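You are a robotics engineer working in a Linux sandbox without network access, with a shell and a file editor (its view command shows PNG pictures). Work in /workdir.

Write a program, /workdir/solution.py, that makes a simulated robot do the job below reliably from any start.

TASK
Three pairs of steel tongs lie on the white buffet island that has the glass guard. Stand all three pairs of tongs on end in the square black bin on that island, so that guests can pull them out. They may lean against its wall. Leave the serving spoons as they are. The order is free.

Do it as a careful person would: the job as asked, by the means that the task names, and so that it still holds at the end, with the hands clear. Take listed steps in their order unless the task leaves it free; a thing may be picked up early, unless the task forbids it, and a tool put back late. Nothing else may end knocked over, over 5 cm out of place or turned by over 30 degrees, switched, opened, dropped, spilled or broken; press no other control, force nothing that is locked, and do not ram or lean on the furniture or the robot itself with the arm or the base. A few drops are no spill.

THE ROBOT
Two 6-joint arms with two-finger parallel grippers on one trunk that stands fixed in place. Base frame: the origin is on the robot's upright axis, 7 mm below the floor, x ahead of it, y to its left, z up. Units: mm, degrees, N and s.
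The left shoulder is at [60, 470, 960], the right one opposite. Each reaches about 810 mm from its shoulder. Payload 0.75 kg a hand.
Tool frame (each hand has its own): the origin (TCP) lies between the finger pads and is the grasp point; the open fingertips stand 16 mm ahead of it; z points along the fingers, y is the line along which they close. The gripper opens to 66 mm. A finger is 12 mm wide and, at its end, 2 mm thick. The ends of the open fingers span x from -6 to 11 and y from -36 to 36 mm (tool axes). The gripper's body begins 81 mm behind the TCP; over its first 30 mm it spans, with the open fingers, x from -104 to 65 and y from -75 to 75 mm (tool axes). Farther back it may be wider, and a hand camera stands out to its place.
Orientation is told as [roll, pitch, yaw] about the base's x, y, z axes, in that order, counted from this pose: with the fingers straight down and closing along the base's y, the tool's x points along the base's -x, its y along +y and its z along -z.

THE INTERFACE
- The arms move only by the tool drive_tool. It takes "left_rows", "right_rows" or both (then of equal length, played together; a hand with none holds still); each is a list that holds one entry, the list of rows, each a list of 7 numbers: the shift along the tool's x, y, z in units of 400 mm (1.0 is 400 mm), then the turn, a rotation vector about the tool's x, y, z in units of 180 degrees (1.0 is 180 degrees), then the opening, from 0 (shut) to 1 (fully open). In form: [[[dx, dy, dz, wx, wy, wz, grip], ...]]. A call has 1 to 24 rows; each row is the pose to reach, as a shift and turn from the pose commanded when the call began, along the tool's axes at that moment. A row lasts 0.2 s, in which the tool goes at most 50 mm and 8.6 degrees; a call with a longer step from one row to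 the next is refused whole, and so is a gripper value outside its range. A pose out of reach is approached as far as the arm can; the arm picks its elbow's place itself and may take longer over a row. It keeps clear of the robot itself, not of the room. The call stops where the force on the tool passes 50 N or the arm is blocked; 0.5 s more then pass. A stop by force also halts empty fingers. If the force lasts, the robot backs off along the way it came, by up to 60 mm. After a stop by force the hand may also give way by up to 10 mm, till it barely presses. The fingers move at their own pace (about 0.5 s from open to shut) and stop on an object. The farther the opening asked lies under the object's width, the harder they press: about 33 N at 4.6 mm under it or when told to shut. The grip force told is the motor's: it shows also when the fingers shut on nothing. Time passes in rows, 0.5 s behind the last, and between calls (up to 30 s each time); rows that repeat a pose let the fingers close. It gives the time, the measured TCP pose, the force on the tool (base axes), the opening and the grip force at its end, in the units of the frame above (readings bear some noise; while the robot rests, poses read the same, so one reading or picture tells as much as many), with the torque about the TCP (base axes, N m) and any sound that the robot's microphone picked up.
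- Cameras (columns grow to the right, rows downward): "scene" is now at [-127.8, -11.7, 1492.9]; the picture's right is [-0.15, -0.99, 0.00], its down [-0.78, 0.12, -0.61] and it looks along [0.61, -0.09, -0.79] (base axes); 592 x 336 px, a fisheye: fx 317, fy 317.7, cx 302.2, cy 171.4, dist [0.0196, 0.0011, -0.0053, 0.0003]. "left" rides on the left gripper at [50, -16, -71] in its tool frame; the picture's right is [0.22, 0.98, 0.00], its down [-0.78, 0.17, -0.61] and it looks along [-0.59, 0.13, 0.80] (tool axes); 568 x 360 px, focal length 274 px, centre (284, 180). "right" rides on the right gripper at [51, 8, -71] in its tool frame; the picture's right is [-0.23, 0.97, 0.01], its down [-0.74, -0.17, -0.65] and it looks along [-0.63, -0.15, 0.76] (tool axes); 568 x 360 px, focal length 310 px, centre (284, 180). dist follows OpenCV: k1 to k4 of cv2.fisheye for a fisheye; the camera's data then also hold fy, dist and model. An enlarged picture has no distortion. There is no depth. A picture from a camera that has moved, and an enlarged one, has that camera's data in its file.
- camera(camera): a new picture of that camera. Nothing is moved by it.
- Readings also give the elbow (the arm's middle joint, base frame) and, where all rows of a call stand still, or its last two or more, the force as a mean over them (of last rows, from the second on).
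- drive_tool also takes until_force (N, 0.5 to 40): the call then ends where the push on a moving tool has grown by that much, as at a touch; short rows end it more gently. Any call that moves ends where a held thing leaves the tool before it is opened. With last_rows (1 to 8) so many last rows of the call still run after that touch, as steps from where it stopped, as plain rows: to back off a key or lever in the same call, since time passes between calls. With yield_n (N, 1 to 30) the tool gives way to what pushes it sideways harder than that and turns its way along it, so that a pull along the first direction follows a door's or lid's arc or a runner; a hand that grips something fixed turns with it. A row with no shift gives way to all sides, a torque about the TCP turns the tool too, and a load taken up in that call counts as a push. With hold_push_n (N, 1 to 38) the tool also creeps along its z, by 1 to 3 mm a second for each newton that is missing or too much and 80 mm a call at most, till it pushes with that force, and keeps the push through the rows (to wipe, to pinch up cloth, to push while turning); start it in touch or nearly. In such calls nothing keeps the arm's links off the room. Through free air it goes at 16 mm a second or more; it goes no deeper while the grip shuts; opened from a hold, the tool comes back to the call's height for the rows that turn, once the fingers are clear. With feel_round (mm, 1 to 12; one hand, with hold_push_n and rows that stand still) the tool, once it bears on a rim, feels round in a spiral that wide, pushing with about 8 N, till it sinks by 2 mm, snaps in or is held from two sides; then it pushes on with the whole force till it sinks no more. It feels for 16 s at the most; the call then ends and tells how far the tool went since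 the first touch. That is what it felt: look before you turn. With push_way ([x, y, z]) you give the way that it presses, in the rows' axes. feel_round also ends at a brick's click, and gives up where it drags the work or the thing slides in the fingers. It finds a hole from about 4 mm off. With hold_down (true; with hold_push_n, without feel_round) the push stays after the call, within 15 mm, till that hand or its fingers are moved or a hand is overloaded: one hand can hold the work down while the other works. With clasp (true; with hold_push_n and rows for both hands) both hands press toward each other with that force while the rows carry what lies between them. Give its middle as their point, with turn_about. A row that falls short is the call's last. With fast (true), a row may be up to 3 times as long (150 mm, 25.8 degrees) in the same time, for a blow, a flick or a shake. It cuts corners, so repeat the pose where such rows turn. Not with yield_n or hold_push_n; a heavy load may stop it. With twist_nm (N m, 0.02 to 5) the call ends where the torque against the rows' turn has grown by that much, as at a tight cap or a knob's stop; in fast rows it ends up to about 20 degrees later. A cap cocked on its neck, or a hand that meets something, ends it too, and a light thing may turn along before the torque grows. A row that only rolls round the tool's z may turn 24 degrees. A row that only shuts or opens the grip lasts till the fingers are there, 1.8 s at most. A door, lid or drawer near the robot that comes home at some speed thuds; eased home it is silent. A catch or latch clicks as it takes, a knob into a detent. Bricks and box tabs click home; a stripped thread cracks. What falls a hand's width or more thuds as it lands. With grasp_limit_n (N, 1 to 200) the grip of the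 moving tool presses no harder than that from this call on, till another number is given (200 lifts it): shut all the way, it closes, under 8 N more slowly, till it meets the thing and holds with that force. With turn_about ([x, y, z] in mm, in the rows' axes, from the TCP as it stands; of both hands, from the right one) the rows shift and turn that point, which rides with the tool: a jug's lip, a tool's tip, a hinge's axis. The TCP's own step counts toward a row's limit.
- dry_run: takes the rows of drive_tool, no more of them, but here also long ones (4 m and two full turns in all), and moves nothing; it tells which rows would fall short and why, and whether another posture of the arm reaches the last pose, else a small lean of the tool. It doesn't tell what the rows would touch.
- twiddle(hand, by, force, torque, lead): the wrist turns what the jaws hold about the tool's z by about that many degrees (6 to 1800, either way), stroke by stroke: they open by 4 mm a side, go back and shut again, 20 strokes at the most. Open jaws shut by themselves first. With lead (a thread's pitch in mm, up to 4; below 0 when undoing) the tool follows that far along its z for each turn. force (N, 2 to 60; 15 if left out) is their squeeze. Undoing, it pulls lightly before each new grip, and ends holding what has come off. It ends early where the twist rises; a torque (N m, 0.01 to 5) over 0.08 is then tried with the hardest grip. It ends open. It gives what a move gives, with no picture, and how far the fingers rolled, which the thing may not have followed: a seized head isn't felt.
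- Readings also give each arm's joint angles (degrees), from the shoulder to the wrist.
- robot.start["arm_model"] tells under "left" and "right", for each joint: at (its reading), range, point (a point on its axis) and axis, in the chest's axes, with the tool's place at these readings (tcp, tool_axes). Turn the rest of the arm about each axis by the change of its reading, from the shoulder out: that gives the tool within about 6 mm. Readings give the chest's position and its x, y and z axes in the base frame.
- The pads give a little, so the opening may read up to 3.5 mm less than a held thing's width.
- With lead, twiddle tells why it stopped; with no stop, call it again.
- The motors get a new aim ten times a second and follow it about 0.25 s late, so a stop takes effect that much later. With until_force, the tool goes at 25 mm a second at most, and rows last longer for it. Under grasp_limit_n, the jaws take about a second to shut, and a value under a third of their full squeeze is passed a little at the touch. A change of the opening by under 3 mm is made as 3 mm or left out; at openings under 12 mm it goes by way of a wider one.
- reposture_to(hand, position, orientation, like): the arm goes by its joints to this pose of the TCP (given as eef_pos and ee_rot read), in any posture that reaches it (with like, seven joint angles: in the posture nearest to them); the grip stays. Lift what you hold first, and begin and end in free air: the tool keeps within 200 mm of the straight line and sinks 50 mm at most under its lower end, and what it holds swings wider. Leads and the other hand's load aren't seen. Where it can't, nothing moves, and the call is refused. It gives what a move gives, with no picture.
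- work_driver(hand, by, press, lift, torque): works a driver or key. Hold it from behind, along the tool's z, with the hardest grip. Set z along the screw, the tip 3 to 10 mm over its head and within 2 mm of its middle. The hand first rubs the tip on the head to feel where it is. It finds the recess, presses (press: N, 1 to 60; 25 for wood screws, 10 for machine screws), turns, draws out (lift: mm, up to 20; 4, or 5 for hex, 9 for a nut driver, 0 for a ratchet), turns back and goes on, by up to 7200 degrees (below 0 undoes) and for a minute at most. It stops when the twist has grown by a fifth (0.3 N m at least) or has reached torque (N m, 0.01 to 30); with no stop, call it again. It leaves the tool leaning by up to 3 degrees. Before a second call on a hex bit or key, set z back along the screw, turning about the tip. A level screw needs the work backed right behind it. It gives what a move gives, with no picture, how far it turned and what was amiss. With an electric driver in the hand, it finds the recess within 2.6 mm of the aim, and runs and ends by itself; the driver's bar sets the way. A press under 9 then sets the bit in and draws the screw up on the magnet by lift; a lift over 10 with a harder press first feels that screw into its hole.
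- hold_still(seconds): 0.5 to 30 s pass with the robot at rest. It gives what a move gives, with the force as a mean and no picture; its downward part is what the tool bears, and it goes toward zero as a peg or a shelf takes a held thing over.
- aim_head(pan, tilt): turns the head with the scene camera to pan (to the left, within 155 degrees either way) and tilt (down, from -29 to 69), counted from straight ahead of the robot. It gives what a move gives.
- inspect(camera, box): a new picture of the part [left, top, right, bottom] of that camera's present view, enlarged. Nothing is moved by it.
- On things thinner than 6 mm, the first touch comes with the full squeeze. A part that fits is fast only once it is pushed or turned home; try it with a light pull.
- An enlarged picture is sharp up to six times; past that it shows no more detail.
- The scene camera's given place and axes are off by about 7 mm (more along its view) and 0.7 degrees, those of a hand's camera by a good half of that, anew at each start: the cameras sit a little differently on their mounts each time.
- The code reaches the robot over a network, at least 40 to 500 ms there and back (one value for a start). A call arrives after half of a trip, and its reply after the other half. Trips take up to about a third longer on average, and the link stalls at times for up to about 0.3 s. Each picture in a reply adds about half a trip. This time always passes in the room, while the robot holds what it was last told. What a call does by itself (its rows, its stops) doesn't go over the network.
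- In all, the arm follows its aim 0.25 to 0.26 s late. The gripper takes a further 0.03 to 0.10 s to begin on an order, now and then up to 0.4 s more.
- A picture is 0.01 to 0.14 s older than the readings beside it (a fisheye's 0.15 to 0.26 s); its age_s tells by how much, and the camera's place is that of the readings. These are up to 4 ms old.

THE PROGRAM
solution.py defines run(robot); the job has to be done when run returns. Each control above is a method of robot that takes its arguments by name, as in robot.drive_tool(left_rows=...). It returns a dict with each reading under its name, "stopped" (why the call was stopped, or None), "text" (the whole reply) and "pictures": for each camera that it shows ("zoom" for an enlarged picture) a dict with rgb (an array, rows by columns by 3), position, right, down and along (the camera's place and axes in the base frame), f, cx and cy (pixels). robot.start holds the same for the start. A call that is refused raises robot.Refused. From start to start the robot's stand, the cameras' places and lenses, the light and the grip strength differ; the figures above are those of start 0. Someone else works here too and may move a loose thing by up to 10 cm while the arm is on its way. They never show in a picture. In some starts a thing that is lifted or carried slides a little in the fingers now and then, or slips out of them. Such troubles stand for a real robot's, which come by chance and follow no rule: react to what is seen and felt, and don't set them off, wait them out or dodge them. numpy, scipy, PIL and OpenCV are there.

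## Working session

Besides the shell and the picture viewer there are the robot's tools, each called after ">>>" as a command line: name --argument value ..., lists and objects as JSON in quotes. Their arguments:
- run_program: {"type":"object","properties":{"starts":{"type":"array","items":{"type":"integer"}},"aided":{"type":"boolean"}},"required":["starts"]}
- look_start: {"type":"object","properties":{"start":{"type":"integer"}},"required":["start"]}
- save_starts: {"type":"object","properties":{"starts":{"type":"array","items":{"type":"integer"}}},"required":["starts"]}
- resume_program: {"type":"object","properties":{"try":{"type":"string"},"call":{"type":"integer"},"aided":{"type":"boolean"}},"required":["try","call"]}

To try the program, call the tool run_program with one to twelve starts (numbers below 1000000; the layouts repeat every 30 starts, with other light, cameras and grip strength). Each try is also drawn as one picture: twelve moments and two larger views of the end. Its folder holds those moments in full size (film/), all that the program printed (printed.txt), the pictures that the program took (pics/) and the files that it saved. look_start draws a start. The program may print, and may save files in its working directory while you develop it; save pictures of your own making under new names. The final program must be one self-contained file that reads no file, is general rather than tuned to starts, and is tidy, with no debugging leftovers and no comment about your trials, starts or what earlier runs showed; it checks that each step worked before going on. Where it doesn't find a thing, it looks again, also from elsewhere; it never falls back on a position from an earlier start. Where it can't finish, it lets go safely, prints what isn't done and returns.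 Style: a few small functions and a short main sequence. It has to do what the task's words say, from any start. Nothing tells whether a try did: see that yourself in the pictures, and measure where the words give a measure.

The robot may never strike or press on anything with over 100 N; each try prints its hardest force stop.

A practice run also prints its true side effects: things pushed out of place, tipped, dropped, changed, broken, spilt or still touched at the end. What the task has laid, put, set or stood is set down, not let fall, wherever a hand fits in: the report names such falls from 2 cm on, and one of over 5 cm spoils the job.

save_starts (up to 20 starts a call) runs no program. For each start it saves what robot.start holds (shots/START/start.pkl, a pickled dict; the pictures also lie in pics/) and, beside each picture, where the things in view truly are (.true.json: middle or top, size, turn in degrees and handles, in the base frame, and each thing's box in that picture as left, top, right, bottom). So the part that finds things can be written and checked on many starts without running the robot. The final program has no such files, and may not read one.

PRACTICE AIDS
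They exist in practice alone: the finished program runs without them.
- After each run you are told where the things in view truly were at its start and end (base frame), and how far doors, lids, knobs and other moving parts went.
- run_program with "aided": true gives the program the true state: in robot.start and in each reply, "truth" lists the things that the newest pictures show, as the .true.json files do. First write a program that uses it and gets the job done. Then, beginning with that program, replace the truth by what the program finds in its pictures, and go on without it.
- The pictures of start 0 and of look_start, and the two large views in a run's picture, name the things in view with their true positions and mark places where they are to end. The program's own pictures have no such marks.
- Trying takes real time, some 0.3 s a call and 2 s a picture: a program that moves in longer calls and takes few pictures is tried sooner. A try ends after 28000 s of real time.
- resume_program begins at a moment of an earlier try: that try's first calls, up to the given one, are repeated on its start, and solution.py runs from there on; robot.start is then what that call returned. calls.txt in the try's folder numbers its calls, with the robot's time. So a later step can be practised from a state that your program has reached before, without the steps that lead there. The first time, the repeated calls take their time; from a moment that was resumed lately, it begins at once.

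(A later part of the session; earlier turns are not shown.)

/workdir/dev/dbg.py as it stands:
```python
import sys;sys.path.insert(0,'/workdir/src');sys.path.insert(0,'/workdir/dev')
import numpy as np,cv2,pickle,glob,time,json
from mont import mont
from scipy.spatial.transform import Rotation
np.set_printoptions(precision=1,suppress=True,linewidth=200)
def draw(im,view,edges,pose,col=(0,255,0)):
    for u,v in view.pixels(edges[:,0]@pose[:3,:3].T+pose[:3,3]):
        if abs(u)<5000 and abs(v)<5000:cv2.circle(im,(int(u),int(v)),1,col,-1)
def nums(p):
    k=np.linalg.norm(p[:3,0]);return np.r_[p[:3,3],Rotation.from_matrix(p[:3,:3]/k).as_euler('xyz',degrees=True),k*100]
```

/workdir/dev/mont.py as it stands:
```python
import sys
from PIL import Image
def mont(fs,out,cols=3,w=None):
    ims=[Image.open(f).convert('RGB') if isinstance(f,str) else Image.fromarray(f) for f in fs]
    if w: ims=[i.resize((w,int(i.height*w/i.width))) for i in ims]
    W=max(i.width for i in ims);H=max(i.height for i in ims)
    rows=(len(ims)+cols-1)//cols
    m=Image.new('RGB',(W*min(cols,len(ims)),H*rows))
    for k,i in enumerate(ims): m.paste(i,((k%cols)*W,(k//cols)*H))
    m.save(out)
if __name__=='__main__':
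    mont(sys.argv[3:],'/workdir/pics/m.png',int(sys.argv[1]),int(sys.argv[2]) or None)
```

View /workdir/runs/024_start163/film.png

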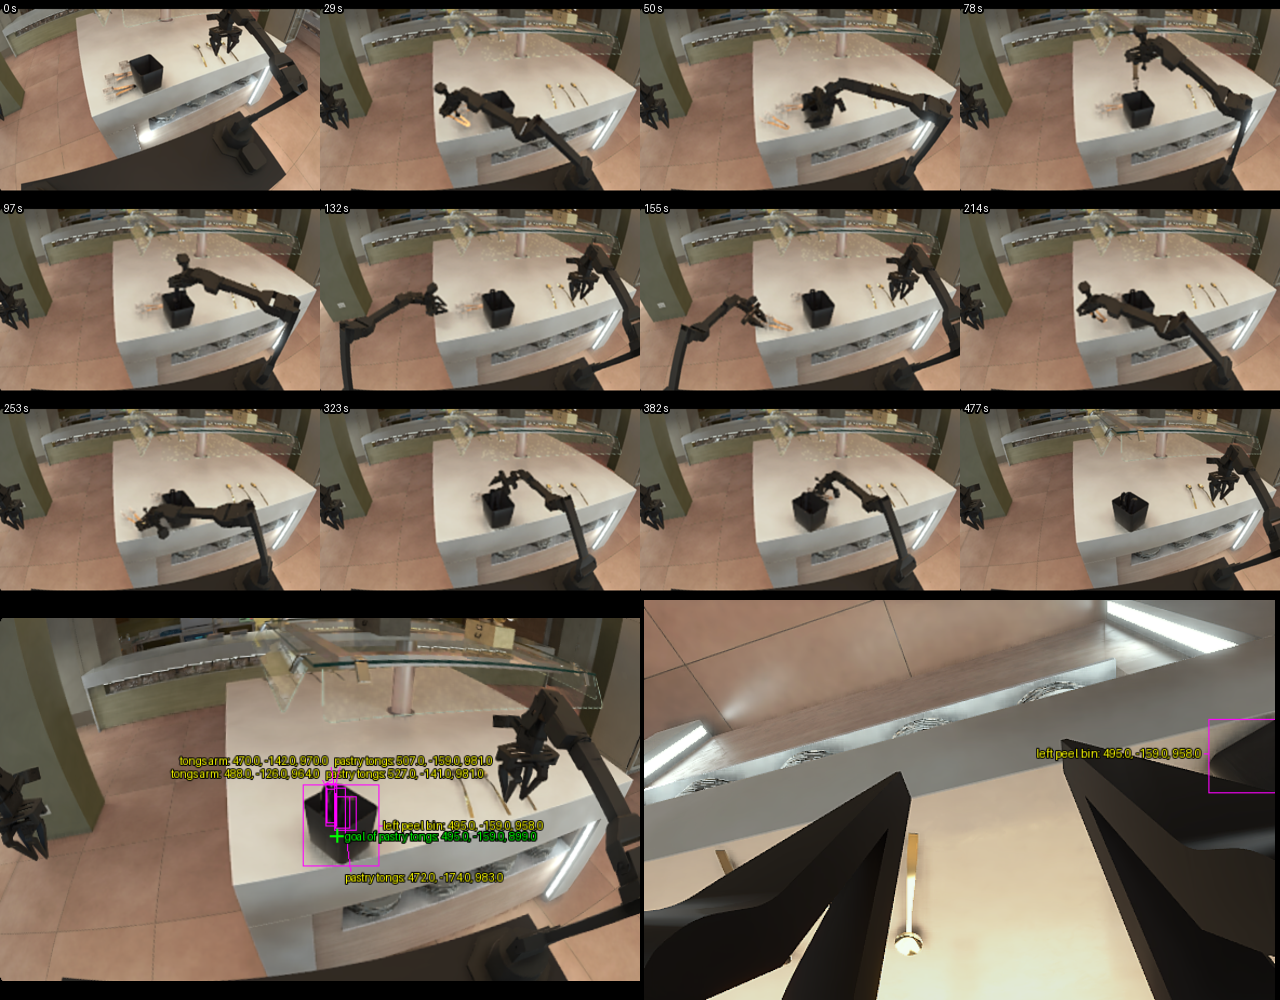

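View /workdir/runs/024_start162/film.png

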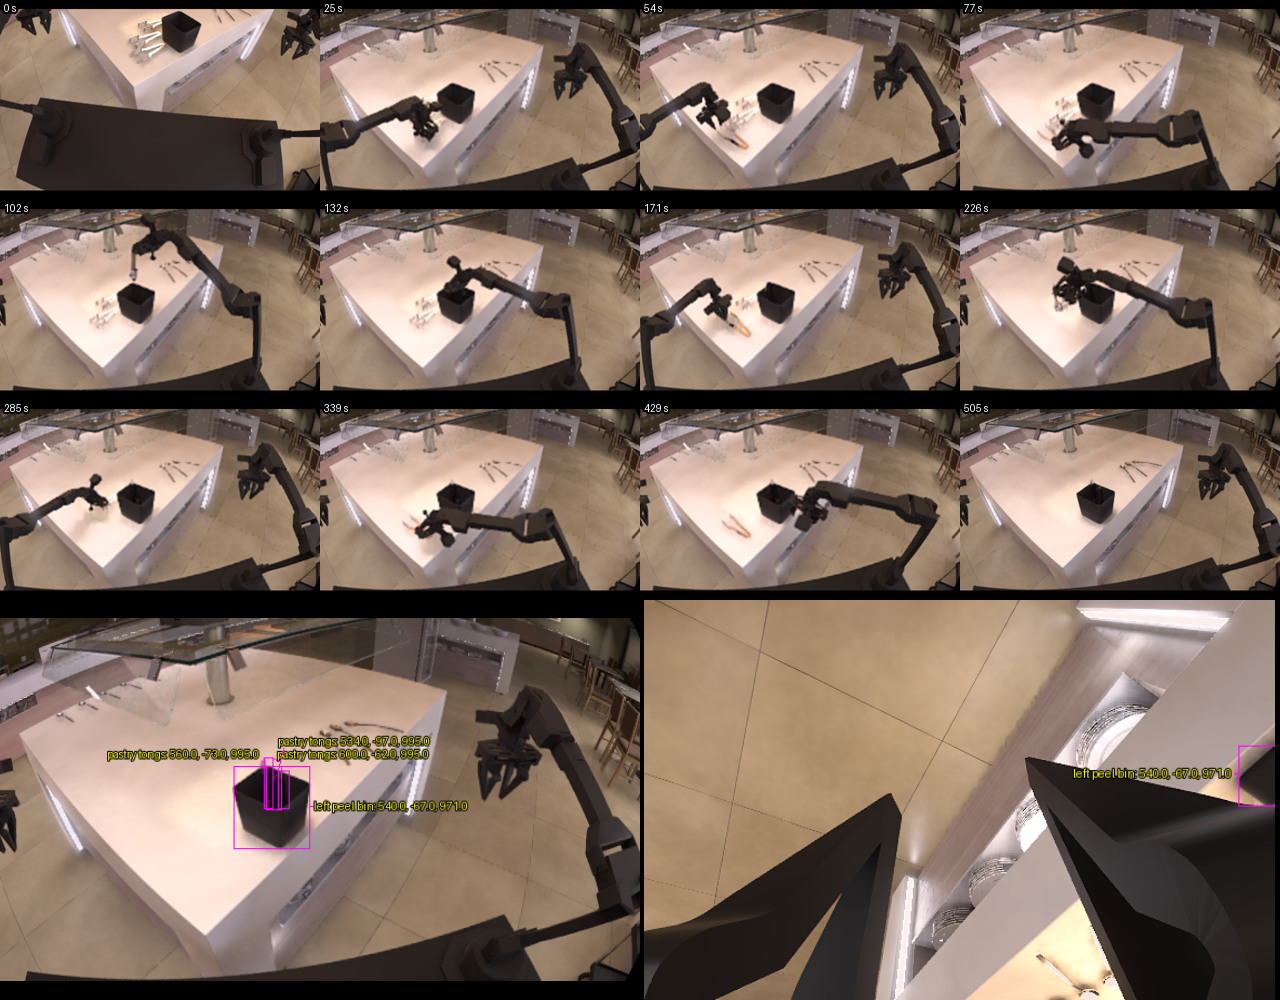

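```bash
cd /workdir && cat runs/024_start163/printed.txt; ls runs/024_start163/pics | head -100; cut -c1-200 runs/024_start163/calls.txt | head -270
```

```text
A step has to be done again: the paddle has slipped out.
000_left.json
000_left.png
000_right.json
000_right.png
000_scene.json
000_scene.png
002_right.json
002_right.png
004_left.json
004_left.png
006_scene.json
006_scene.png
007_zoom.json
007_zoom.png
008_zoom.json
008_zoom.png
011_zoom.json
011_zoom.png
012_right.json
012_right.png
014_right.json
014_right.png
033_zoom.json
033_zoom.png
037_zoom.json
037_zoom.png
038_right.json
038_right.png
040_right.json
040_right.png
056_right.json
056_right.png
057_zoom.json
057_zoom.png
077_zoom.json
077_zoom.png
086_zoom.json
086_zoom.png
089_zoom.json
089_zoom.png
090_left.json
090_left.png
092_left.json
092_left.png
112_zoom.json
112_zoom.png
115_zoom.json
115_zoom.png
116_right.json
116_right.png
118_right.json
118_right.png
128_zoom.json
128_zoom.png
132_zoom.json
132_zoom.png
133_right.json
133_right.png
135_right.json
135_right.png
152_zoom.json
152_zoom.png
156_zoom.json
156_zoom.png
157_right.json
157_right.png
160_right.json
160_right.png
172_right.json
172_right.png
173_zoom.json
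173_zoom.png
176_right.json
176_right.png
177_zoom.json
177_zoom.png
191_zoom.json
191_zoom.png
196_zoom.json
196_zoom.png
199_zoom.json
199_zoom.png
200_right.json
200_right.png
202_right.json
202_right.png
226_zoom.json
226_zoom.png
229_zoom.json
229_zoom.png
230_right.json
230_right.png
232_right.json
232_right.png
247_zoom.json
247_zoom.png
252_zoom.json
252_zoom.png
253_right.json
253_right.png
1 1.0 s drive_tool
2 1.1 s camera
3 2.2 s drive_tool
4 2.4 s camera
5 3.8 s aim_head
6 3.9 s camera
7 4.1 s inspect
8 5.9 s inspect
9 17.1 s drive_tool
10 17.4 s inspect
11 17.9 s camera
12 20.1 s drive_tool
13 20.2 s camera
14 21.6 s drive_tool
15 22.4 s drive_tool
16 23.7 s drive_tool
17 24.7 s drive_tool
18 25.8 s drive_tool
19 26.6 s drive_tool
20 28.6 s drive_tool
21 29.4 s drive_tool
22 30.3 s drive_tool
23 31.1 s drive_tool
24 31.9 s drive_tool
25 34.5 s drive_tool
26 36.3 s drive_tool
27 41.2 s drive_tool
28 41.3 s inspect
29 49.7 s drive_tool
30 51.7 s drive_tool
31 51.9 s inspect
32 52.3 s camera
33 53.9 s drive_tool
34 54.0 s camera
35 56.3 s drive_tool
36 58.3 s drive_tool
37 60.5 s drive_tool
38 62.5 s drive_tool
39 64.8 s drive_tool
40 66.0 s drive_tool
41 67.0 s drive_tool
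42 73.2 s drive_tool
43 75.2 s drive_tool
44 76.1 s drive_tool
45 77.0 s drive_tool
46 77.9 s drive_tool
47 78.1 s camera
48 78.3 s inspect
49 80.5 s drive_tool
50 81.3 s drive_tool
51 82.2 s drive_tool
52 84.4 s drive_tool
53 86.4 s drive_tool
54 88.5 s drive_tool
55 90.5 s drive_tool
56 92.5 s drive_tool
57 94.5 s drive_tool
58 96.6 s drive_tool
59 98.6 s drive_tool
60 100.6 s drive_tool
61 102.7 s drive_tool
62 104.7 s drive_tool
63 104.8 s inspect
64 108.4 s drive_tool
65 109.4 s drive_tool
66 110.2 s drive_tool
67 111.1 s drive_tool
68 112.7 s drive_tool
69 117.0 s drive_tool
70 117.1 s inspect
71 132.2 s drive_tool
72 132.3 s inspect
73 132.8 s camera
74 134.6 s drive_tool
75 134.7 s camera
76 136.0 s drive_tool
77 136.8 s drive_tool
78 138.0 s drive_tool
79 139.2 s drive_tool
80 140.3 s drive_tool
81 141.3 s drive_tool
82 143.5 s drive_tool
83 145.6 s drive_tool
84 147.6 s drive_tool
85 149.7 s drive_tool
86 151.8 s drive_tool
87 153.8 s drive_tool
88 155.4 s drive_tool
89 156.6 s drive_tool
90 161.9 s drive_tool
91 162.9 s drive_tool
92 163.1 s inspect
93 173.3 s drive_tool
94 173.4 s inspect
95 173.8 s camera
96 175.9 s drive_tool
97 176.0 s camera
98 177.3 s drive_tool
99 178.5 s drive_tool
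100 179.5 s drive_tool
101 180.6 s drive_tool
102 181.4 s drive_tool
103 183.5 s drive_tool
104 185.3 s drive_tool
105 190.4 s drive_tool
106 190.6 s inspect
107 201.8 s drive_tool
108 202.6 s drive_tool
109 202.7 s inspect
110 203.2 s camera
111 205.2 s drive_tool
112 205.3 s camera
113 206.8 s drive_tool
114 207.6 s drive_tool
115 208.8 s drive_tool
116 209.9 s drive_tool
117 211.1 s drive_tool
118 212.0 s drive_tool
119 214.2 s drive_tool
120 216.4 s drive_tool
121 218.4 s drive_tool
122 220.5 s drive_tool
123 222.5 s drive_tool
124 224.5 s drive_tool
125 226.2 s drive_tool
126 231.4 s drive_tool
127 231.6 s inspect
128 240.4 s drive_tool
129 244.1 s drive_tool
130 244.2 s inspect
131 244.7 s camera
132 246.1 s drive_tool
133 247.0 s drive_tool
134 247.1 s camera
135 249.3 s drive_tool
136 251.3 s drive_tool
137 253.4 s drive_tool
138 255.4 s drive_tool
139 258.2 s drive_tool
140 259.4 s drive_tool
141 261.0 s drive_tool
142 267.4 s drive_tool
143 270.8 s drive_tool
144 270.9 s camera
145 271.1 s inspect
146 277.2 s drive_tool
147 278.1 s drive_tool
148 278.2 s camera
149 278.4 s inspect
150 280.9 s drive_tool
151 282.9 s drive_tool
152 284.9 s drive_tool
153 287.2 s drive_tool
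154 289.2 s drive_tool
155 291.2 s drive_tool
156 293.2 s drive_tool
157 295.4 s drive_tool
158 297.4 s drive_tool
159 299.5 s drive_tool
160 301.5 s drive_tool
161 301.6 s inspect
162 305.0 s drive_tool
163 306.1 s drive_tool
164 308.0 s drive_tool
165 312.3 s drive_tool
166 312.4 s inspect
167 323.0 s drive_tool
168 323.1 s inspect
169 323.6 s camera
170 325.4 s drive_tool
171 325.6 s camera
172 327.2 s drive_tool
173 328.0 s drive_tool
174 328.9 s drive_tool
175 329.7 s drive_tool
176 330.5 s drive_tool
177 331.4 s drive_tool
178 332.6 s drive_tool
179 333.6 s drive_tool
180 334.7 s drive_tool
181 335.7 s drive_tool
182 336.5 s drive_tool
183 338.8 s drive_tool
184 340.8 s drive_tool
185 342.8 s drive_tool
186 344.9 s drive_tool
187 346.9 s drive_tool
188 348.9 s drive_tool
189 351.4 s drive_tool
190 352.6 s drive_tool
191 358.0 s drive_tool
192 361.4 s drive_tool
193 361.6 s inspect
194 370.8 s drive_tool
195 371.7 s drive_tool
196 371.8 s inspect
197 372.2 s camera
198 373.9 s drive_tool
199 374.0 s camera
200 375.3 s drive_tool
201 376.1 s drive_tool
202 377.3 s drive_tool
203 378.4 s drive_tool
204 379.3 s drive_tool
205 381.6 s drive_tool
206 383.6 s drive_tool
207 385.7 s drive_tool
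208 387.7 s drive_tool
209 390.2 s drive_tool
210 392.0 s drive_tool
211 397.4 s drive_tool
212 398.2 s drive_tool
213 398.3 s inspect
214 407.0 s drive_tool
215 408.0 s drive_tool
216 408.9 s drive_tool
217 409.0 s inspect
218 409.4 s camera
219 410.9 s drive_tool
220 411.1 s camera
221 413.3 s drive_tool
222 415.4 s drive_tool
223 417.4 s drive_tool
224 419.4 s drive_tool
225 422.7 s drive_tool
226 424.5 s drive_tool
227 425.5 s drive_tool
228 431.8 s drive_tool
229 434.2 s drive_tool
230 435.3 s drive_tool
231 435.4 s camera
232 435.6 s inspect
233 438.3 s drive_tool
234 439.1 s drive_tool
235 441.1 s drive_tool
236 443.4 s drive_tool
237 445.4 s drive_tool
238 447.4 s drive_tool
239 449.5 s drive_tool
240 451.6 s drive_tool
241 453.6 s drive_tool
242 455.7 s drive_tool
243 457.7 s drive_tool
244 459.7 s drive_tool
245 461.8 s drive_tool
246 463.8 s drive_tool
247 465.8 s drive_tool
248 465.9 s inspect
249 469.0 s drive_tool
250 470.1 s drive_tool
251 471.1 s drive_tool
252 472.7 s drive_tool
253 477.1 s drive_tool
254 477.2 s inspect
```

```bash
cd /workdir && cp solution.py final_v3.py && cp -r src src_v3 && ls runs/024_start163/film; ls runs | grep -E 'start(13|43|73|103|133|163)$'; cat dev/clr.py; cat dev/rep.py; cat src/z_debug.py
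```

```text
00_0s.png
01_29s.png
02_50s.png
03_78s.png
04_97s.png
05_132s.png
06_155s.png
07_214s.png
08_253s.png
09_323s.png
10_382s.png
11_477s.png
006_start13
012_start13
017_start43
018_start103
018_start43
018_start73
022_start133
024_start163
# clr.py RUN call… : the model's clearance to the true bin along the rows of these calls
from dbg import *
from solution import *
st,C=pickle.load(open(f'/workdir/runs/{sys.argv[1]}/log.pkl','rb'))
def binat(i):
    for n,k,r in C[i::-1]:
        for b in r.get('truth',[]):
            if b['name']=='left peel bin':s=b['size'][2]/142;return frame(*b['centre'][:2],b['foot_top_z'][0]+1,yaw=b['yaw'],size=s)
for i in map(int,sys.argv[2:]):
    n,k,r=C[i-1];h='left' if 'left_rows' in k else 'right';rows=np.array(k[h+'_rows'][0]);p=[c[2] for c in C[:i-1] if h+'_eef_pos' in c[2]][-1]
    arm=Reach(np.add(st["chest position"], st["arm_model"][h]["point"][1]));P=lambda r:frame(*r[h+'_eef_pos'],*r[h+'_ee_rot'])@frame(pitch=180)
    poses=np.concatenate([[P(p)],P(p)@frame(*(rows[:,:3]*400).T,*Rotation.from_rotvec(rows[:,3:6]*180,degrees=True).as_euler('xyz',degrees=True).T),[P(r)]])
    wrist,_=arm.posture(poses);balls=np.concatenate([apply(poses,HAND[:,:3]),apply(arm.forearm(wrist),[(-70,0,0),(-160,0,0)])],-2);rad=np.append(HAND[:,3],(35,35))
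    for B in (binat(i-2),binat(i-1)):
        c=clearance(balls,boxes(B,BIN_BLOCKS))-rad
        print(i,place(B),' '.join('%d(#%d,z%+d)'%(a.min(),a.argmin(),b[a.argmin(),2]-B[2,3]-139*size_of(B)) for a,b in zip(c,balls)))
# rep.py GLOB : one line for each run, and its setbacks
from dbg import *
import re
for d in sorted(glob.glob(f'/workdir/runs/{sys.argv[1]}')):
    st,C=pickle.load(open(d+'/log.pkl','rb'));L=open(d+'/out.txt').read().split('\n')
    near=lambda r,w:[t for t in r.get('truth',[]) if t['name']==w and abs(t['centre'][0]-500)<400 and abs(t['centre'][1])<700]
    bins=[(i+1,near(r,'left peel bin')[0]['centre']) for i,(n,k,r) in enumerate(C) if near(r,'left peel bin')]
    mv=[(b[0],int(np.linalg.norm(np.subtract(a[1],b[1])))) for a,b in zip(bins,bins[1:]) if np.linalg.norm(np.subtract(a[1],b[1]))>2]
    low=lambda pat:min([float(m.group(1)) for l in L for m in [re.search(pat,l)] if m] or [9])
    print(d.split('/')[-1],len(C),'tilts',[t.get('tilt') for t in near(C[-1][2],'pastry tongs')],'bin moves',mv,'min: bin',low(r'\d bin \[.*\] (\S+)'),'sight',low(r'sight \[.*\] (\S+)'),'hand',low(r'in hand \[.*\] (\S+)'),'looks',sum('in hand' in l for l in L),'lowers',sum('lowered' in l for l in L))
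    for l in L:
        m=re.search(r'in hand \[\S+ \S+ \S+ \S+ (\S+)',l);v=re.search(r'moved (\S+)$',l)
        if re.search('induced|SETBACK|REFUSED|! S|Error|lay back|search',l) or (m and abs(float(m.group(1)))>12) or (v and float(v.group(1))>8 and int(l[:3])>8 and float(l.split()[-3])>.42):print('    ',l[:130])


import pickle as _pickle, traceback as _traceback
_lines, _calls, _shown = [], [], [0]
def _text(a):
    if isinstance(a, str): return a
    a = np.asarray(a)
    if a.dtype.kind not in "fiu": return str(a)
    if a.shape == (4, 4):
        k = norm(a[:3, 0]); a = np.r_[a[:3, 3], Rotation.from_matrix(a[:3, :3] / k).as_euler("xyz", degrees=True), k * 100]
    if a.ndim == 0: return "%.2f" % a if abs(a) < 2 else "%.0f" % a
    return "[" + " ".join("%.0f" % (round(x) + 0.) for x in a.ravel()) + "]"
def log(*a): _lines.append("%3d " % len(_calls) + " ".join(map(_text, a)))
def show(name, view, *shapes):
    im = view.rgb.copy()
    for (edges, pose), col in zip(shapes, [(0, 255, 0), (255, 0, 0), (0, 128, 255), (255, 0, 255), (255, 255, 0)] * 2):
        for u, v in view.pixels(apply(pose, edges[:, 0])):
            if abs(u) < 5000 and abs(v) < 5000: cv2.circle(im, (int(u), int(v)), 1, col, -1)
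    tag = "%03d_%s" % (len(_calls), name.replace(" ", "_"))
    cv2.putText(im, tag, (4, 22), 0, .8, (255, 255, 0), 2)
    _calls[-1][2].setdefault("shown", []).append((tag, cv2.imencode(".jpg", im)[1].tobytes(), [p.copy() for _, p in shapes], view.eye.copy()))
class _Spy:
    def __init__(s, robot): s.r = robot; s.start = robot.start; s.Refused = robot.Refused
    def __getattr__(s, n):
        def call(**k):
            r = getattr(s.r, n)(**k); keep = dict(r)
            keep["pictures"] = {c: {**p, "rgb": cv2.imencode(".jpg", p["rgb"], [1, 95])[1].tobytes()} for c, p in r.get("pictures", {}).items()}
            _calls.append((n, k, keep))
            if n == "drive_tool":
                extra = [l for l in r["text"].split("\n") if not l.startswith(("left_", "right_", "chest", "clock", "head")) and "allow a turn" not in l]
                if extra and not ("until_force" in k and len(extra) == 1 and "push" in extra[0]): log("   !", "S" if r["stopped"] else "-", "|".join(extra)[:260].replace("the force on the tool changed by as much as was asked; the commanded pose now lies on the row's line, as far along as the tool got", "until_force"))
            return r
        return call
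_run = run
def run(robot):
    try: _run(_Spy(robot))
    except Exception: log(_traceback.format_exc()); print(_traceback.format_exc()[-400:])
    open("out.txt", "w").write("\n".join(_lines) + "\n")
    _pickle.dump((robot.start, _calls), open("log.pkl", "wb"))
```

```bash
cd /workdir && python3 - <<'E'
from PIL import Image
import glob
f=sorted(glob.glob('runs/024_start163/film/*.png'))
print(f)
for x in f[:3]: print(Image.open(x).size)
E
ls runs/024_start163/pics | grep png | tail -30
```

```text
['runs/024_start163/film/00_0s.png', 'runs/024_start163/film/01_29s.png', 'runs/024_start163/film/02_50s.png', 'runs/024_start163/film/03_78s.png', 'runs/024_start163/film/04_97s.png', 'runs/024_start163/film/05_132s.png', 'runs/024_start163/film/06_155s.png', 'runs/024_start163/film/07_214s.png', 'runs/024_start163/film/08_253s.png', 'runs/024_start163/film/09_323s.png', 'runs/024_start163/film/10_382s.png', 'runs/024_start163/film/11_477s.png']
(640, 400)
(640, 400)
(640, 400)
118_right.png
128_zoom.png
132_zoom.png
133_right.png
135_right.png
152_zoom.png
156_zoom.png
157_right.png
160_right.png
172_right.png
173_zoom.png
176_right.png
177_zoom.png
191_zoom.png
196_zoom.png
199_zoom.png
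200_right.png
202_right.png
226_zoom.png
229_zoom.png
230_right.png
232_right.png
247_zoom.png
252_zoom.png
253_right.png
255_right.png
267_right.png
268_zoom.png
285_zoom.png
291_zoom.png
```

```bash
cd /workdir/dev && python3 rep.py '0[12]*start*3' 2>/dev/null | grep -E 'start(13|43|73|103|133) ' ; for r in 022_start133 018_start103; do echo == $r; grep -nE 'direct|shift|settled|sight|width|offset' ../runs/$r/out.txt | tail -32 | cut -c1-150; done
cd /workdir && python3 - <<'E'
from PIL import Image
ims=[Image.open(f'runs/024_start163/pics/{n}.png').convert('RGB') for n in '196_zoom 199_zoom 200_right 202_right 226_zoom 229_zoom 230_right 232_right 247_zoom'.split()]
W=430
M=Image.new('RGB',(W*3,W*3))
for i,im in enumerate(ims):
    im=im.resize((W,int(im.size[1]*W/im.size[0])));M.paste(im,(i%3*W,i//3*W))
M.save('pics/m.png')
E
```

```text
012_start13 175 tilts [0, 2, 0] bin moves [(29, 96), (46, 9)] min: bin 0.68 sight 0.61 hand 0.37 looks 3 lowers 6
017_start43 236 tilts [0, 0, 0] bin moves [(151, 2), (183, 28), (185, 6), (190, 5)] min: bin 0.38 sight 0.63 hand 1.15 looks 3 lowers 11
018_start103 286 tilts [0, 0, 0] bin moves [(196, 14), (208, 2)] min: bin 0.27 sight 0.58 hand 1.15 looks 3 lowers 12
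018_start43 237 tilts [0, 2, 0] bin moves [(175, 19)] min: bin 0.36 sight 0.59 hand 1.15 looks 3 lowers 11
018_start73 221 tilts [0, 0, 3] bin moves [(168, 19)] min: bin 0.5 sight 0.65 hand 1.07 looks 3 lowers 11
== 022_start133
156:120 sight [0 -1 -2 -1 2 1 100] 0.89 68
157:120 offset [15 11 1]
164:125 width 17
165:127 settled 2 [0 -1 -2] [0 0 0]
168:131 settled 2 [1 1 1] [0 0 0]
176:133 settled 0.00 [0 -2 -1] [-1 -1 3]
189:148 settled 2 [-5 0 -5] [0 -1 0]
196:152 direct [-177]
197:152 shift plan right [-1 31 62 -51 -65 13 -41 0] [3 20]
198:152 direct [-947]
199:152 shift plan right [0 24 44 43 104 177 -115 -1] [-11 3]
201:153 settled 0.00 [-2 -4 4] [0 1 0]
203:155 sight [-3 8 0 0 1 -1 100] 0.82 176
204:155 offset [8 9 1]
205:156 settled 1.00 [-2 1 -1] [0 0 0]
206:157 sight [4 -2 -5 0 -1 0 100] 0.82 115
207:157 offset [9 12 -3]
208:159 settled 2 [-2 -1 0] [0 0 0]
209:160 width 1.9
210:163 settled 3 [2 1 -2] [0 0 0]
222:174 direct [24]
224:176 settled 0.00 [-2 2 8] [0 0 1]
226:178 sight [7 -5 1 -1 2 -1 100] 0.72 155
227:178 offset [19 15 0]
228:180 settled 2 [-1 -1 -1] [0 0 0]
229:181 sight [-2 -2 -1 0 1 0 100] 0.86 72
230:181 offset [19 13 0]
236:185 width 17
237:187 settled 2 [1 0 1] [0 0 0]
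240:190 settled 1.00 [-1 -2 2] [0 0 0]
248:194 settled 2 [-1 0 0] [0 0 0]
262:210 settled 2 [-1 1 -3] [0 -1 0]
== 018_start103
221:193 settled 0.00 [-5 -5 6] [0 1 0]
223:195 sight [-13 2 -7 3 2 -3 100] 0.81 179
224:195 offset [1 -6 17]
225:196 settled 1.00 [-1 0 0] [0 -1 0]
226:197 sight [3 -3 -4 0 0 0 100] 0.84 111
227:197 offset [3 -3 14]
228:199 settled 2 [-2 -2 0] [1 0 1]
229:200 width 1.9
230:202 settled 2 [3 3 -3] [-1 0 0]
246:218 direct [-16]
247:218 shift plan right [-1 2 42 -49 -4 -8 -22 2] [6 23]
249:220 settled 0.00 [3 3 3] [0 1 0]
251:222 sight [0 8 -5 2 2 1 100] 0.72 124
252:222 offset [-1 1 11]
253:223 settled 1.00 [-1 0 0] [0 0 0]
254:224 sight [0 3 -1 3 0 0 100] 0.90 77
255:224 offset [-1 1 12]
256:226 settled 2 [0 -1 -2] [0 0 0]
257:227 width 5.1
258:229 settled 2 [2 -1 -2] [0 0 0]
276:247 direct [25]
278:249 settled 0.00 [3 1 6] [0 0 0]
280:251 sight [-2 9 0 -1 2 1 100] 0.73 156
281:251 offset [-5 8 15]
282:252 settled 1.00 [-3 -2 0] [0 -1 -1]
283:253 sight [0 -3 0 2 -1 0 100] 0.74 100
284:253 offset [-3 5 14]
291:258 width 17
292:260 settled 2 [-1 3 -1] [0 0 0]
295:263 settled 1.00 [-2 -2 2] [0 0 0]
303:267 settled 2 [1 1 0] [0 0 0]
316:282 settled 2 [0 -1 0] [0 0 1]
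```

View /workdir/pics/m.png

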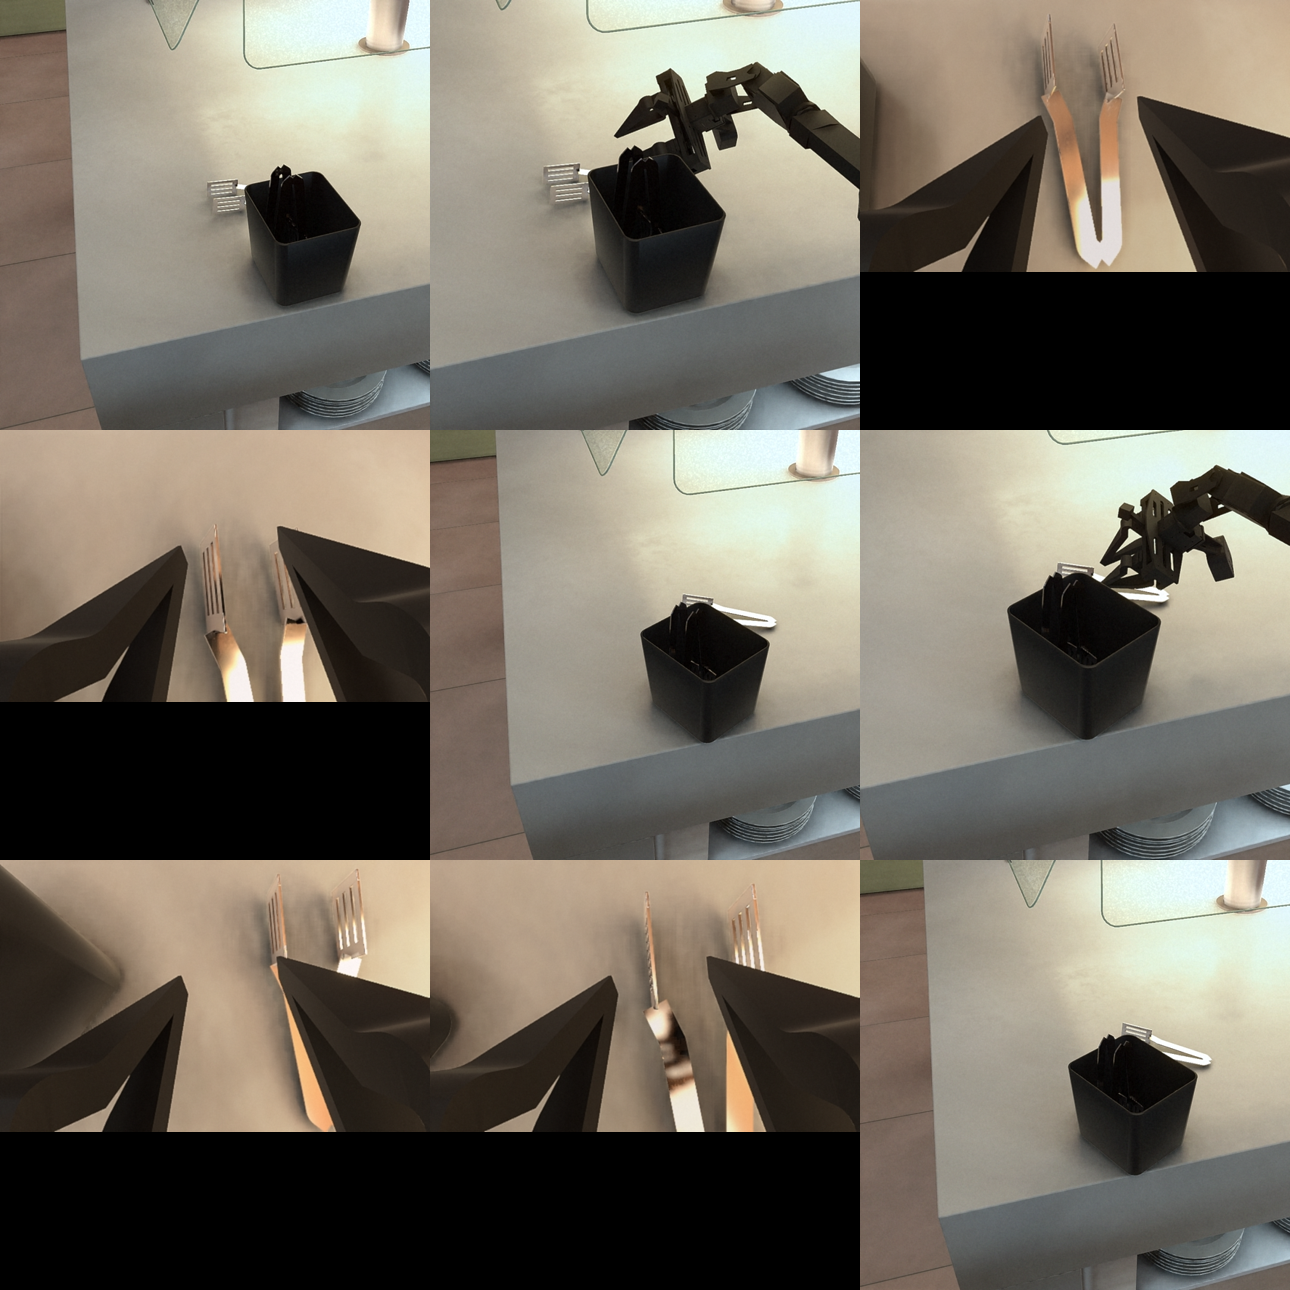

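```bash
cd /workdir/dev && python3 rep.py '022_start133' | head -3; python3 clr.py 018_start103 193 196 198 199 208; python3 clr.py 018_start43 175; python3 clr.py 018_start73 168; python3 clr.py 017_start43 183 185 190; python3 clr.py 022_start133 153 156 158 159 164; for r in 018_start43 018_start73 017_start43 018_start103; do grep -E 'shift plan' ../runs/$r/out.txt | tail -3; echo; done
```

```text
022_start133 214 tilts [0, 0, 3] bin moves [(156, 23)] min: bin 0.26 sight 0.68 hand 1.11 looks 3 lowers 10
     174 bin [485 -177 893 0 0 104 94] 0.63 moved 24
193 [ 506. -200.  893.] 265(#0,z+126) 239(#0,z+117) 215(#0,z+107) 195(#0,z+100) 177(#0,z+93) 164(#0,z+87) 154(#0,z+81) 148(#0,z+75) 143(#0,z+69) 137(#0,z+63) 132(#0,z+57) 125(#0,z+51) 119(#0,z+44) 110(#1,z+10) 101(#1,z+3) 82(#1,z-10) 64(#1,z-24) 48(#3,z-22) 33(#5,z-23) 22(#7,z-24) 19(#7,z-30) 17(#9,z-23) 17(#9,z-14)
193 [ 506. -200.  893.] 265(#0,z+126) 239(#0,z+117) 215(#0,z+107) 195(#0,z+100) 177(#0,z+93) 164(#0,z+87) 154(#0,z+81) 148(#0,z+75) 143(#0,z+69) 137(#0,z+63) 132(#0,z+57) 125(#0,z+51) 119(#0,z+44) 110(#1,z+10) 101(#1,z+3) 82(#1,z-10) 64(#1,z-24) 48(#3,z-22) 33(#5,z-23) 22(#7,z-24) 19(#7,z-30) 17(#9,z-23) 17(#9,z-14)
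196 [ 506. -200.  893.] 17(#9,z-14) 5(#9,z-21) 0(#9,z-28) 0(#9,z-35) 2(#9,z-42) 2(#9,z-42)
196 [ 496. -189.  893.] 33(#7,z-28) 20(#9,z-21) 10(#9,z-28) 5(#9,z-35) 7(#9,z-42) 8(#9,z-42)
198 [ 496. -189.  893.] 8(#9,z-42) 10(#9,z-61) 12(#9,z-81) 13(#9,z-76)
198 [ 496. -189.  893.] 8(#9,z-42) 10(#9,z-61) 12(#9,z-81) 13(#9,z-76)
199 [ 496. -189.  893.] 13(#9,z-76) 12(#9,z-81) 12(#9,z-80)
199 [ 496. -189.  893.] 13(#9,z-76) 12(#9,z-81) 12(#9,z-80)
208 [ 496. -189.  893.] 13(#9,z-39) 3(#9,z-37) 4(#9,z-36) 18(#9,z-36) 40(#9,z-37) 53(#16,z-3) 62(#16,z-1) 77(#16,z+0) 94(#16,z+0) 117(#16,z+6) 140(#16,z+10) 165(#15,z+29) 184(#15,z+35) 204(#15,z+41) 225(#15,z+46) 242(#15,z+53) 259(#15,z+60) 277(#15,z+67) 297(#15,z+78) 318(#15,z+89) 332(#15,z+100) 348(#17,z+232) 354(#8,z+168) 358(#8,z+169)
208 [ 495. -191.  893.] 16(#9,z-39) 7(#9,z-37) 3(#9,z-36) 16(#9,z-36) 36(#9,z-37) 52(#16,z-3) 61(#16,z-1) 74(#16,z+0) 91(#16,z+0) 113(#16,z+6) 137(#16,z+10) 161(#15,z+29) 181(#15,z+35) 201(#15,z+41) 223(#15,z+46) 240(#15,z+53) 258(#15,z+60) 276(#15,z+67) 297(#15,z+78) 318(#15,z+89) 333(#15,z+100) 347(#17,z+232) 354(#8,z+168) 358(#8,z+169)
175 [ 506. -200.  893.] 24(#9,z-11) 12(#9,z-18) 1(#9,z-25) 0(#9,z-33) 0(#9,z-40) 0(#9,z-48) -1(#9,z-45)
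175 [ 493. -185.  893.] 45(#7,z-23) 33(#9,z-18) 20(#9,z-25) 9(#9,z-33) 4(#9,z-40) 6(#9,z-48) 5(#9,z-45)
168 [ 506. -200.  893.] 15(#9,z+0) 5(#9,z-10) -1(#9,z-19) -2(#9,z-28) -2(#9,z-38) -1(#9,z-47) -1(#9,z-44)
168 [ 493. -185.  893.] 37(#9,z+0) 25(#9,z-10) 15(#9,z-19) 6(#9,z-28) 2(#9,z-38) 4(#9,z-47) 4(#9,z-44)
183 [ 507. -202.  893.] 18(#8,z+0) 9(#8,z-7) 0(#8,z-15) -5(#8,z-24) -5(#8,z-33) -6(#8,z-42) -5(#8,z-39)
183 [ 490. -179.  893.] 50(#8,z+0) 39(#8,z-7) 28(#8,z-15) 18(#8,z-24) 10(#8,z-33) 2(#8,z-42) 5(#8,z-39)
185 [ 490. -179.  893.] 5(#8,z-39) 4(#8,z-54) 5(#8,z-68) 4(#14,z+10) 4(#14,z+12)
185 [ 487. -173.  893.] 10(#8,z-39) 9(#8,z-54) 8(#8,z-68) 3(#14,z+10) 3(#14,z+12)
190 [ 487. -172.  893.] 6(#8,z-44) 6(#8,z-43) 6(#8,z-39) 7(#8,z-35) 7(#8,z-31) 7(#8,z-28) 7(#8,z-24) 6(#8,z-21) 5(#8,z-19) 4(#8,z-16)
190 [ 488. -167.  893.] 7(#8,z-44) 7(#8,z-43) 7(#8,z-39) 7(#8,z-35) 7(#8,z-31) 7(#8,z-28) 7(#8,z-24) 6(#8,z-21) 5(#8,z-19) 5(#8,z-16)
153 [ 506. -200.  893.] 268(#0,z+128) 240(#0,z+112) 216(#0,z+98) 195(#0,z+86) 178(#0,z+74) 164(#0,z+63) 154(#0,z+52) 144(#0,z+41) 133(#0,z+30) 121(#0,z+20) 107(#0,z+10) 92(#0,z+0) 78(#16,z+51) 61(#16,z+45) 46(#16,z+41) 33(#16,z+39) 25(#7,z-19) 19(#9,z-8) 21(#9,z-2)
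153 [ 506. -200.  893.] 268(#0,z+128) 240(#0,z+112) 216(#0,z+98) 195(#0,z+86) 178(#0,z+74) 164(#0,z+63) 154(#0,z+52) 144(#0,z+41) 133(#0,z+30) 121(#0,z+20) 107(#0,z+10) 92(#0,z+0) 78(#16,z+51) 61(#16,z+45) 46(#16,z+41) 33(#16,z+39) 25(#7,z-19) 19(#9,z-8) 21(#9,z-2)
156 [ 506. -200.  893.] 21(#9,z-2) 9(#9,z-10) 0(#9,z-18) -3(#9,z-26) -2(#9,z-35) -2(#9,z-43) -2(#9,z-42)
156 [ 491. -182.  893.] 45(#7,z-16) 33(#9,z-10) 21(#9,z-18) 11(#9,z-26) 4(#9,z-35) 4(#9,z-43) 4(#9,z-42)
158 [ 491. -182.  893.] 4(#9,z-42) 5(#9,z-55) 7(#9,z-69) 8(#9,z-82) 10(#9,z-75)
158 [ 491. -182.  893.] 4(#9,z-42) 5(#9,z-55) 7(#9,z-69) 8(#9,z-82) 10(#9,z-75)
159 [ 491. -182.  893.] 10(#9,z-75) 8(#9,z-82) 9(#9,z-81)
159 [ 491. -182.  893.] 10(#9,z-75) 8(#9,z-82) 9(#9,z-81)
164 [ 491. -182.  893.] 7(#9,z-50) 7(#9,z-43) 9(#9,z-39) 11(#9,z-35) 12(#9,z-31) 14(#9,z-28) 15(#9,z-24) 16(#9,z-21) 16(#9,z-19) 15(#9,z-16)
164 [ 491. -182.  893.] 7(#9,z-50) 7(#9,z-43) 9(#9,z-39) 11(#9,z-35) 12(#9,z-31) 14(#9,z-28) 15(#9,z-24) 16(#9,z-21) 16(#9,z-19) 15(#9,z-16)
112 shift plan left [-1 22 42 -35 58 -32 -50 0] [24 20]
171 shift plan right [-1 33 62 -51 -77 12 -43 1] [2 22]
171 shift plan right [1 27 60 42 93 203 -119 0] [-14 -1]

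106 shift plan left [0 20 43 -38 51 -41 -49 1] [23 20]
164 shift plan right [-1 33 61 -51 -59 11 -37 0] [2 19]
164 shift plan right [1 29 44 43 124 195 -102 -1] [-13 1]

116 shift plan left [0 18 48 -34 62 -36 -50 1] [24 20]
178 shift plan right [1 31 42 53 -53 15 -39 1] [1 18]
178 shift plan right [1 27 49 40 123 212 -109 -1] [-13 -1]

192 shift plan right [-1 30 62 -52 -34 18 -32 1] [-4 16]
192 shift plan right [1 24 51 46 119 200 -112 -1] [-15 1]
218 shift plan right [-1 2 42 -49 -4 -8 -22 2] [6 23]
```

```bash
cd /workdir/dev && ls; cat dbg.py; echo ----; cat pg.py; echo ----; cat st.py; echo ---; cat ed.py
```

```text
build.py
calls.py
clr.py
dbg.py
e1.py
e2.py
e3.py
e4.py
ed.py
geo.py
glass.py
grid.py
hold.py
induce.py
mont.py
pg.py
pm.py
rep.py
sh.py
st.py
t1.py
t10.py
t11.py
t12.py
t2.py
t3.py
t4.py
t5.py
t6.py
t7.py
t8.py
t9.py
tr.py
vis.py
xlib.py
import sys;sys.path.insert(0,'/workdir/src');sys.path.insert(0,'/workdir/dev')
import numpy as np,cv2,pickle,glob,time,json
from mont import mont
from scipy.spatial.transform import Rotation
np.set_printoptions(precision=1,suppress=True,linewidth=200)
def draw(im,view,edges,pose,col=(0,255,0)):
    for u,v in view.pixels(edges[:,0]@pose[:3,:3].T+pose[:3,3]):
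        if abs(u)<5000 and abs(v)<5000:cv2.circle(im,(int(u),int(v)),1,col,-1)
def nums(p):
    k=np.linalg.norm(p[:3,0]);return np.r_[p[:3,3],Rotation.from_matrix(p[:3,:3]/k).as_euler('xyz',degrees=True),k*100]
----
# pg.py GLOB : height of the TCP over the table at each paddle grip and through the shift
from dbg import *
import re
for d in sorted(glob.glob(f'/workdir/runs/{sys.argv[1]}')):
    st,C=pickle.load(open(d+'/log.pkl','rb'));L=open(d+'/out.txt').read().split('\n');o=[]
    z0=[t for t in C[6][2]['truth'] if t['name']=='left peel bin'][0]['foot_top_z'][0]
    for j,l in enumerate(L):
        m=re.match(r' *(\d+) width (\d+\.\d)$',l)
        if m:
            i=int(m.group(1));n,k,r=C[i-1];h='left' if 'left_rows' in k else 'right'
            o.append('%s%d(%s)'%(h[0],r[h+'_eef_pos'][2]-z0,m.group(2)))
    print(d[-8:],*o,end=' | ')
----
# st.py GLOB : where each pair stood when let go, along and across the line to the arm (unit size)
from dbg import *
for d in sorted(glob.glob(f'/workdir/runs/{sys.argv[1]}')):
    st,C=pickle.load(open(d+'/log.pkl','rb'));o=[]
    for i,(n,k,r) in enumerate(C):
        for tag,_,P,_ in r.get('shown',[]):
            if 'down' not in tag:continue
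            T=r['truth'];b=[t for t in T if t['name']=='left peel bin'][0];feet,B=P;s=np.linalg.norm(feet[:3,0]);ax=feet[:2,0]/np.linalg.norm(feet[:2,0])
            ts=sorted(((np.subtract(t['centre'],b['centre'])[:2]@ax/s,t['tilt']) for t in T if t['name']=='pastry tongs' and t['centre'][2]>b['centre'][2]))
            mid=(feet@[0,0,92,1])[:3]
            o.append('est %d true %s'%((mid-B[:3,3])[:2]@ax/s,' '.join('%d/%d'%t for t in ts)))
    print(d[-8:],' | '.join(o))
---
import glob,re
def sub(a,b,n=1):
    hits=[(f,open(f).read()) for f in sorted(glob.glob('/workdir/src/*.py'))];hits=[(f,s) for f,s in hits if a in s]
    assert sum(s.count(a) for f,s in hits)==n or(n==0 and hits),(a,[(f,s.count(a)) for f,s in hits])
    for f,s in hits:open(f,'w').write(s.replace(a,b))
def put(text,name=None):
    "replace the def that text begins with (or the named one)"
    text=text.strip('\n');m=re.match(r'( *)def (\w+)',name or text);ind,nm=m.groups();c=0
    for f in sorted(glob.glob('/workdir/src/[a-y]*.py')):
        s=open(f).read();m=re.search(r'^%sdef %s\(.*\n(?:\n*%s .*\n)*'%(ind,nm,ind),s,re.M)
        if m:open(f,'w').write(s[:m.start()]+(text+'\n'+s[m.end():] if text else s[m.end():].lstrip('\n')));c+=1
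    assert c==1,(nm,c)
```

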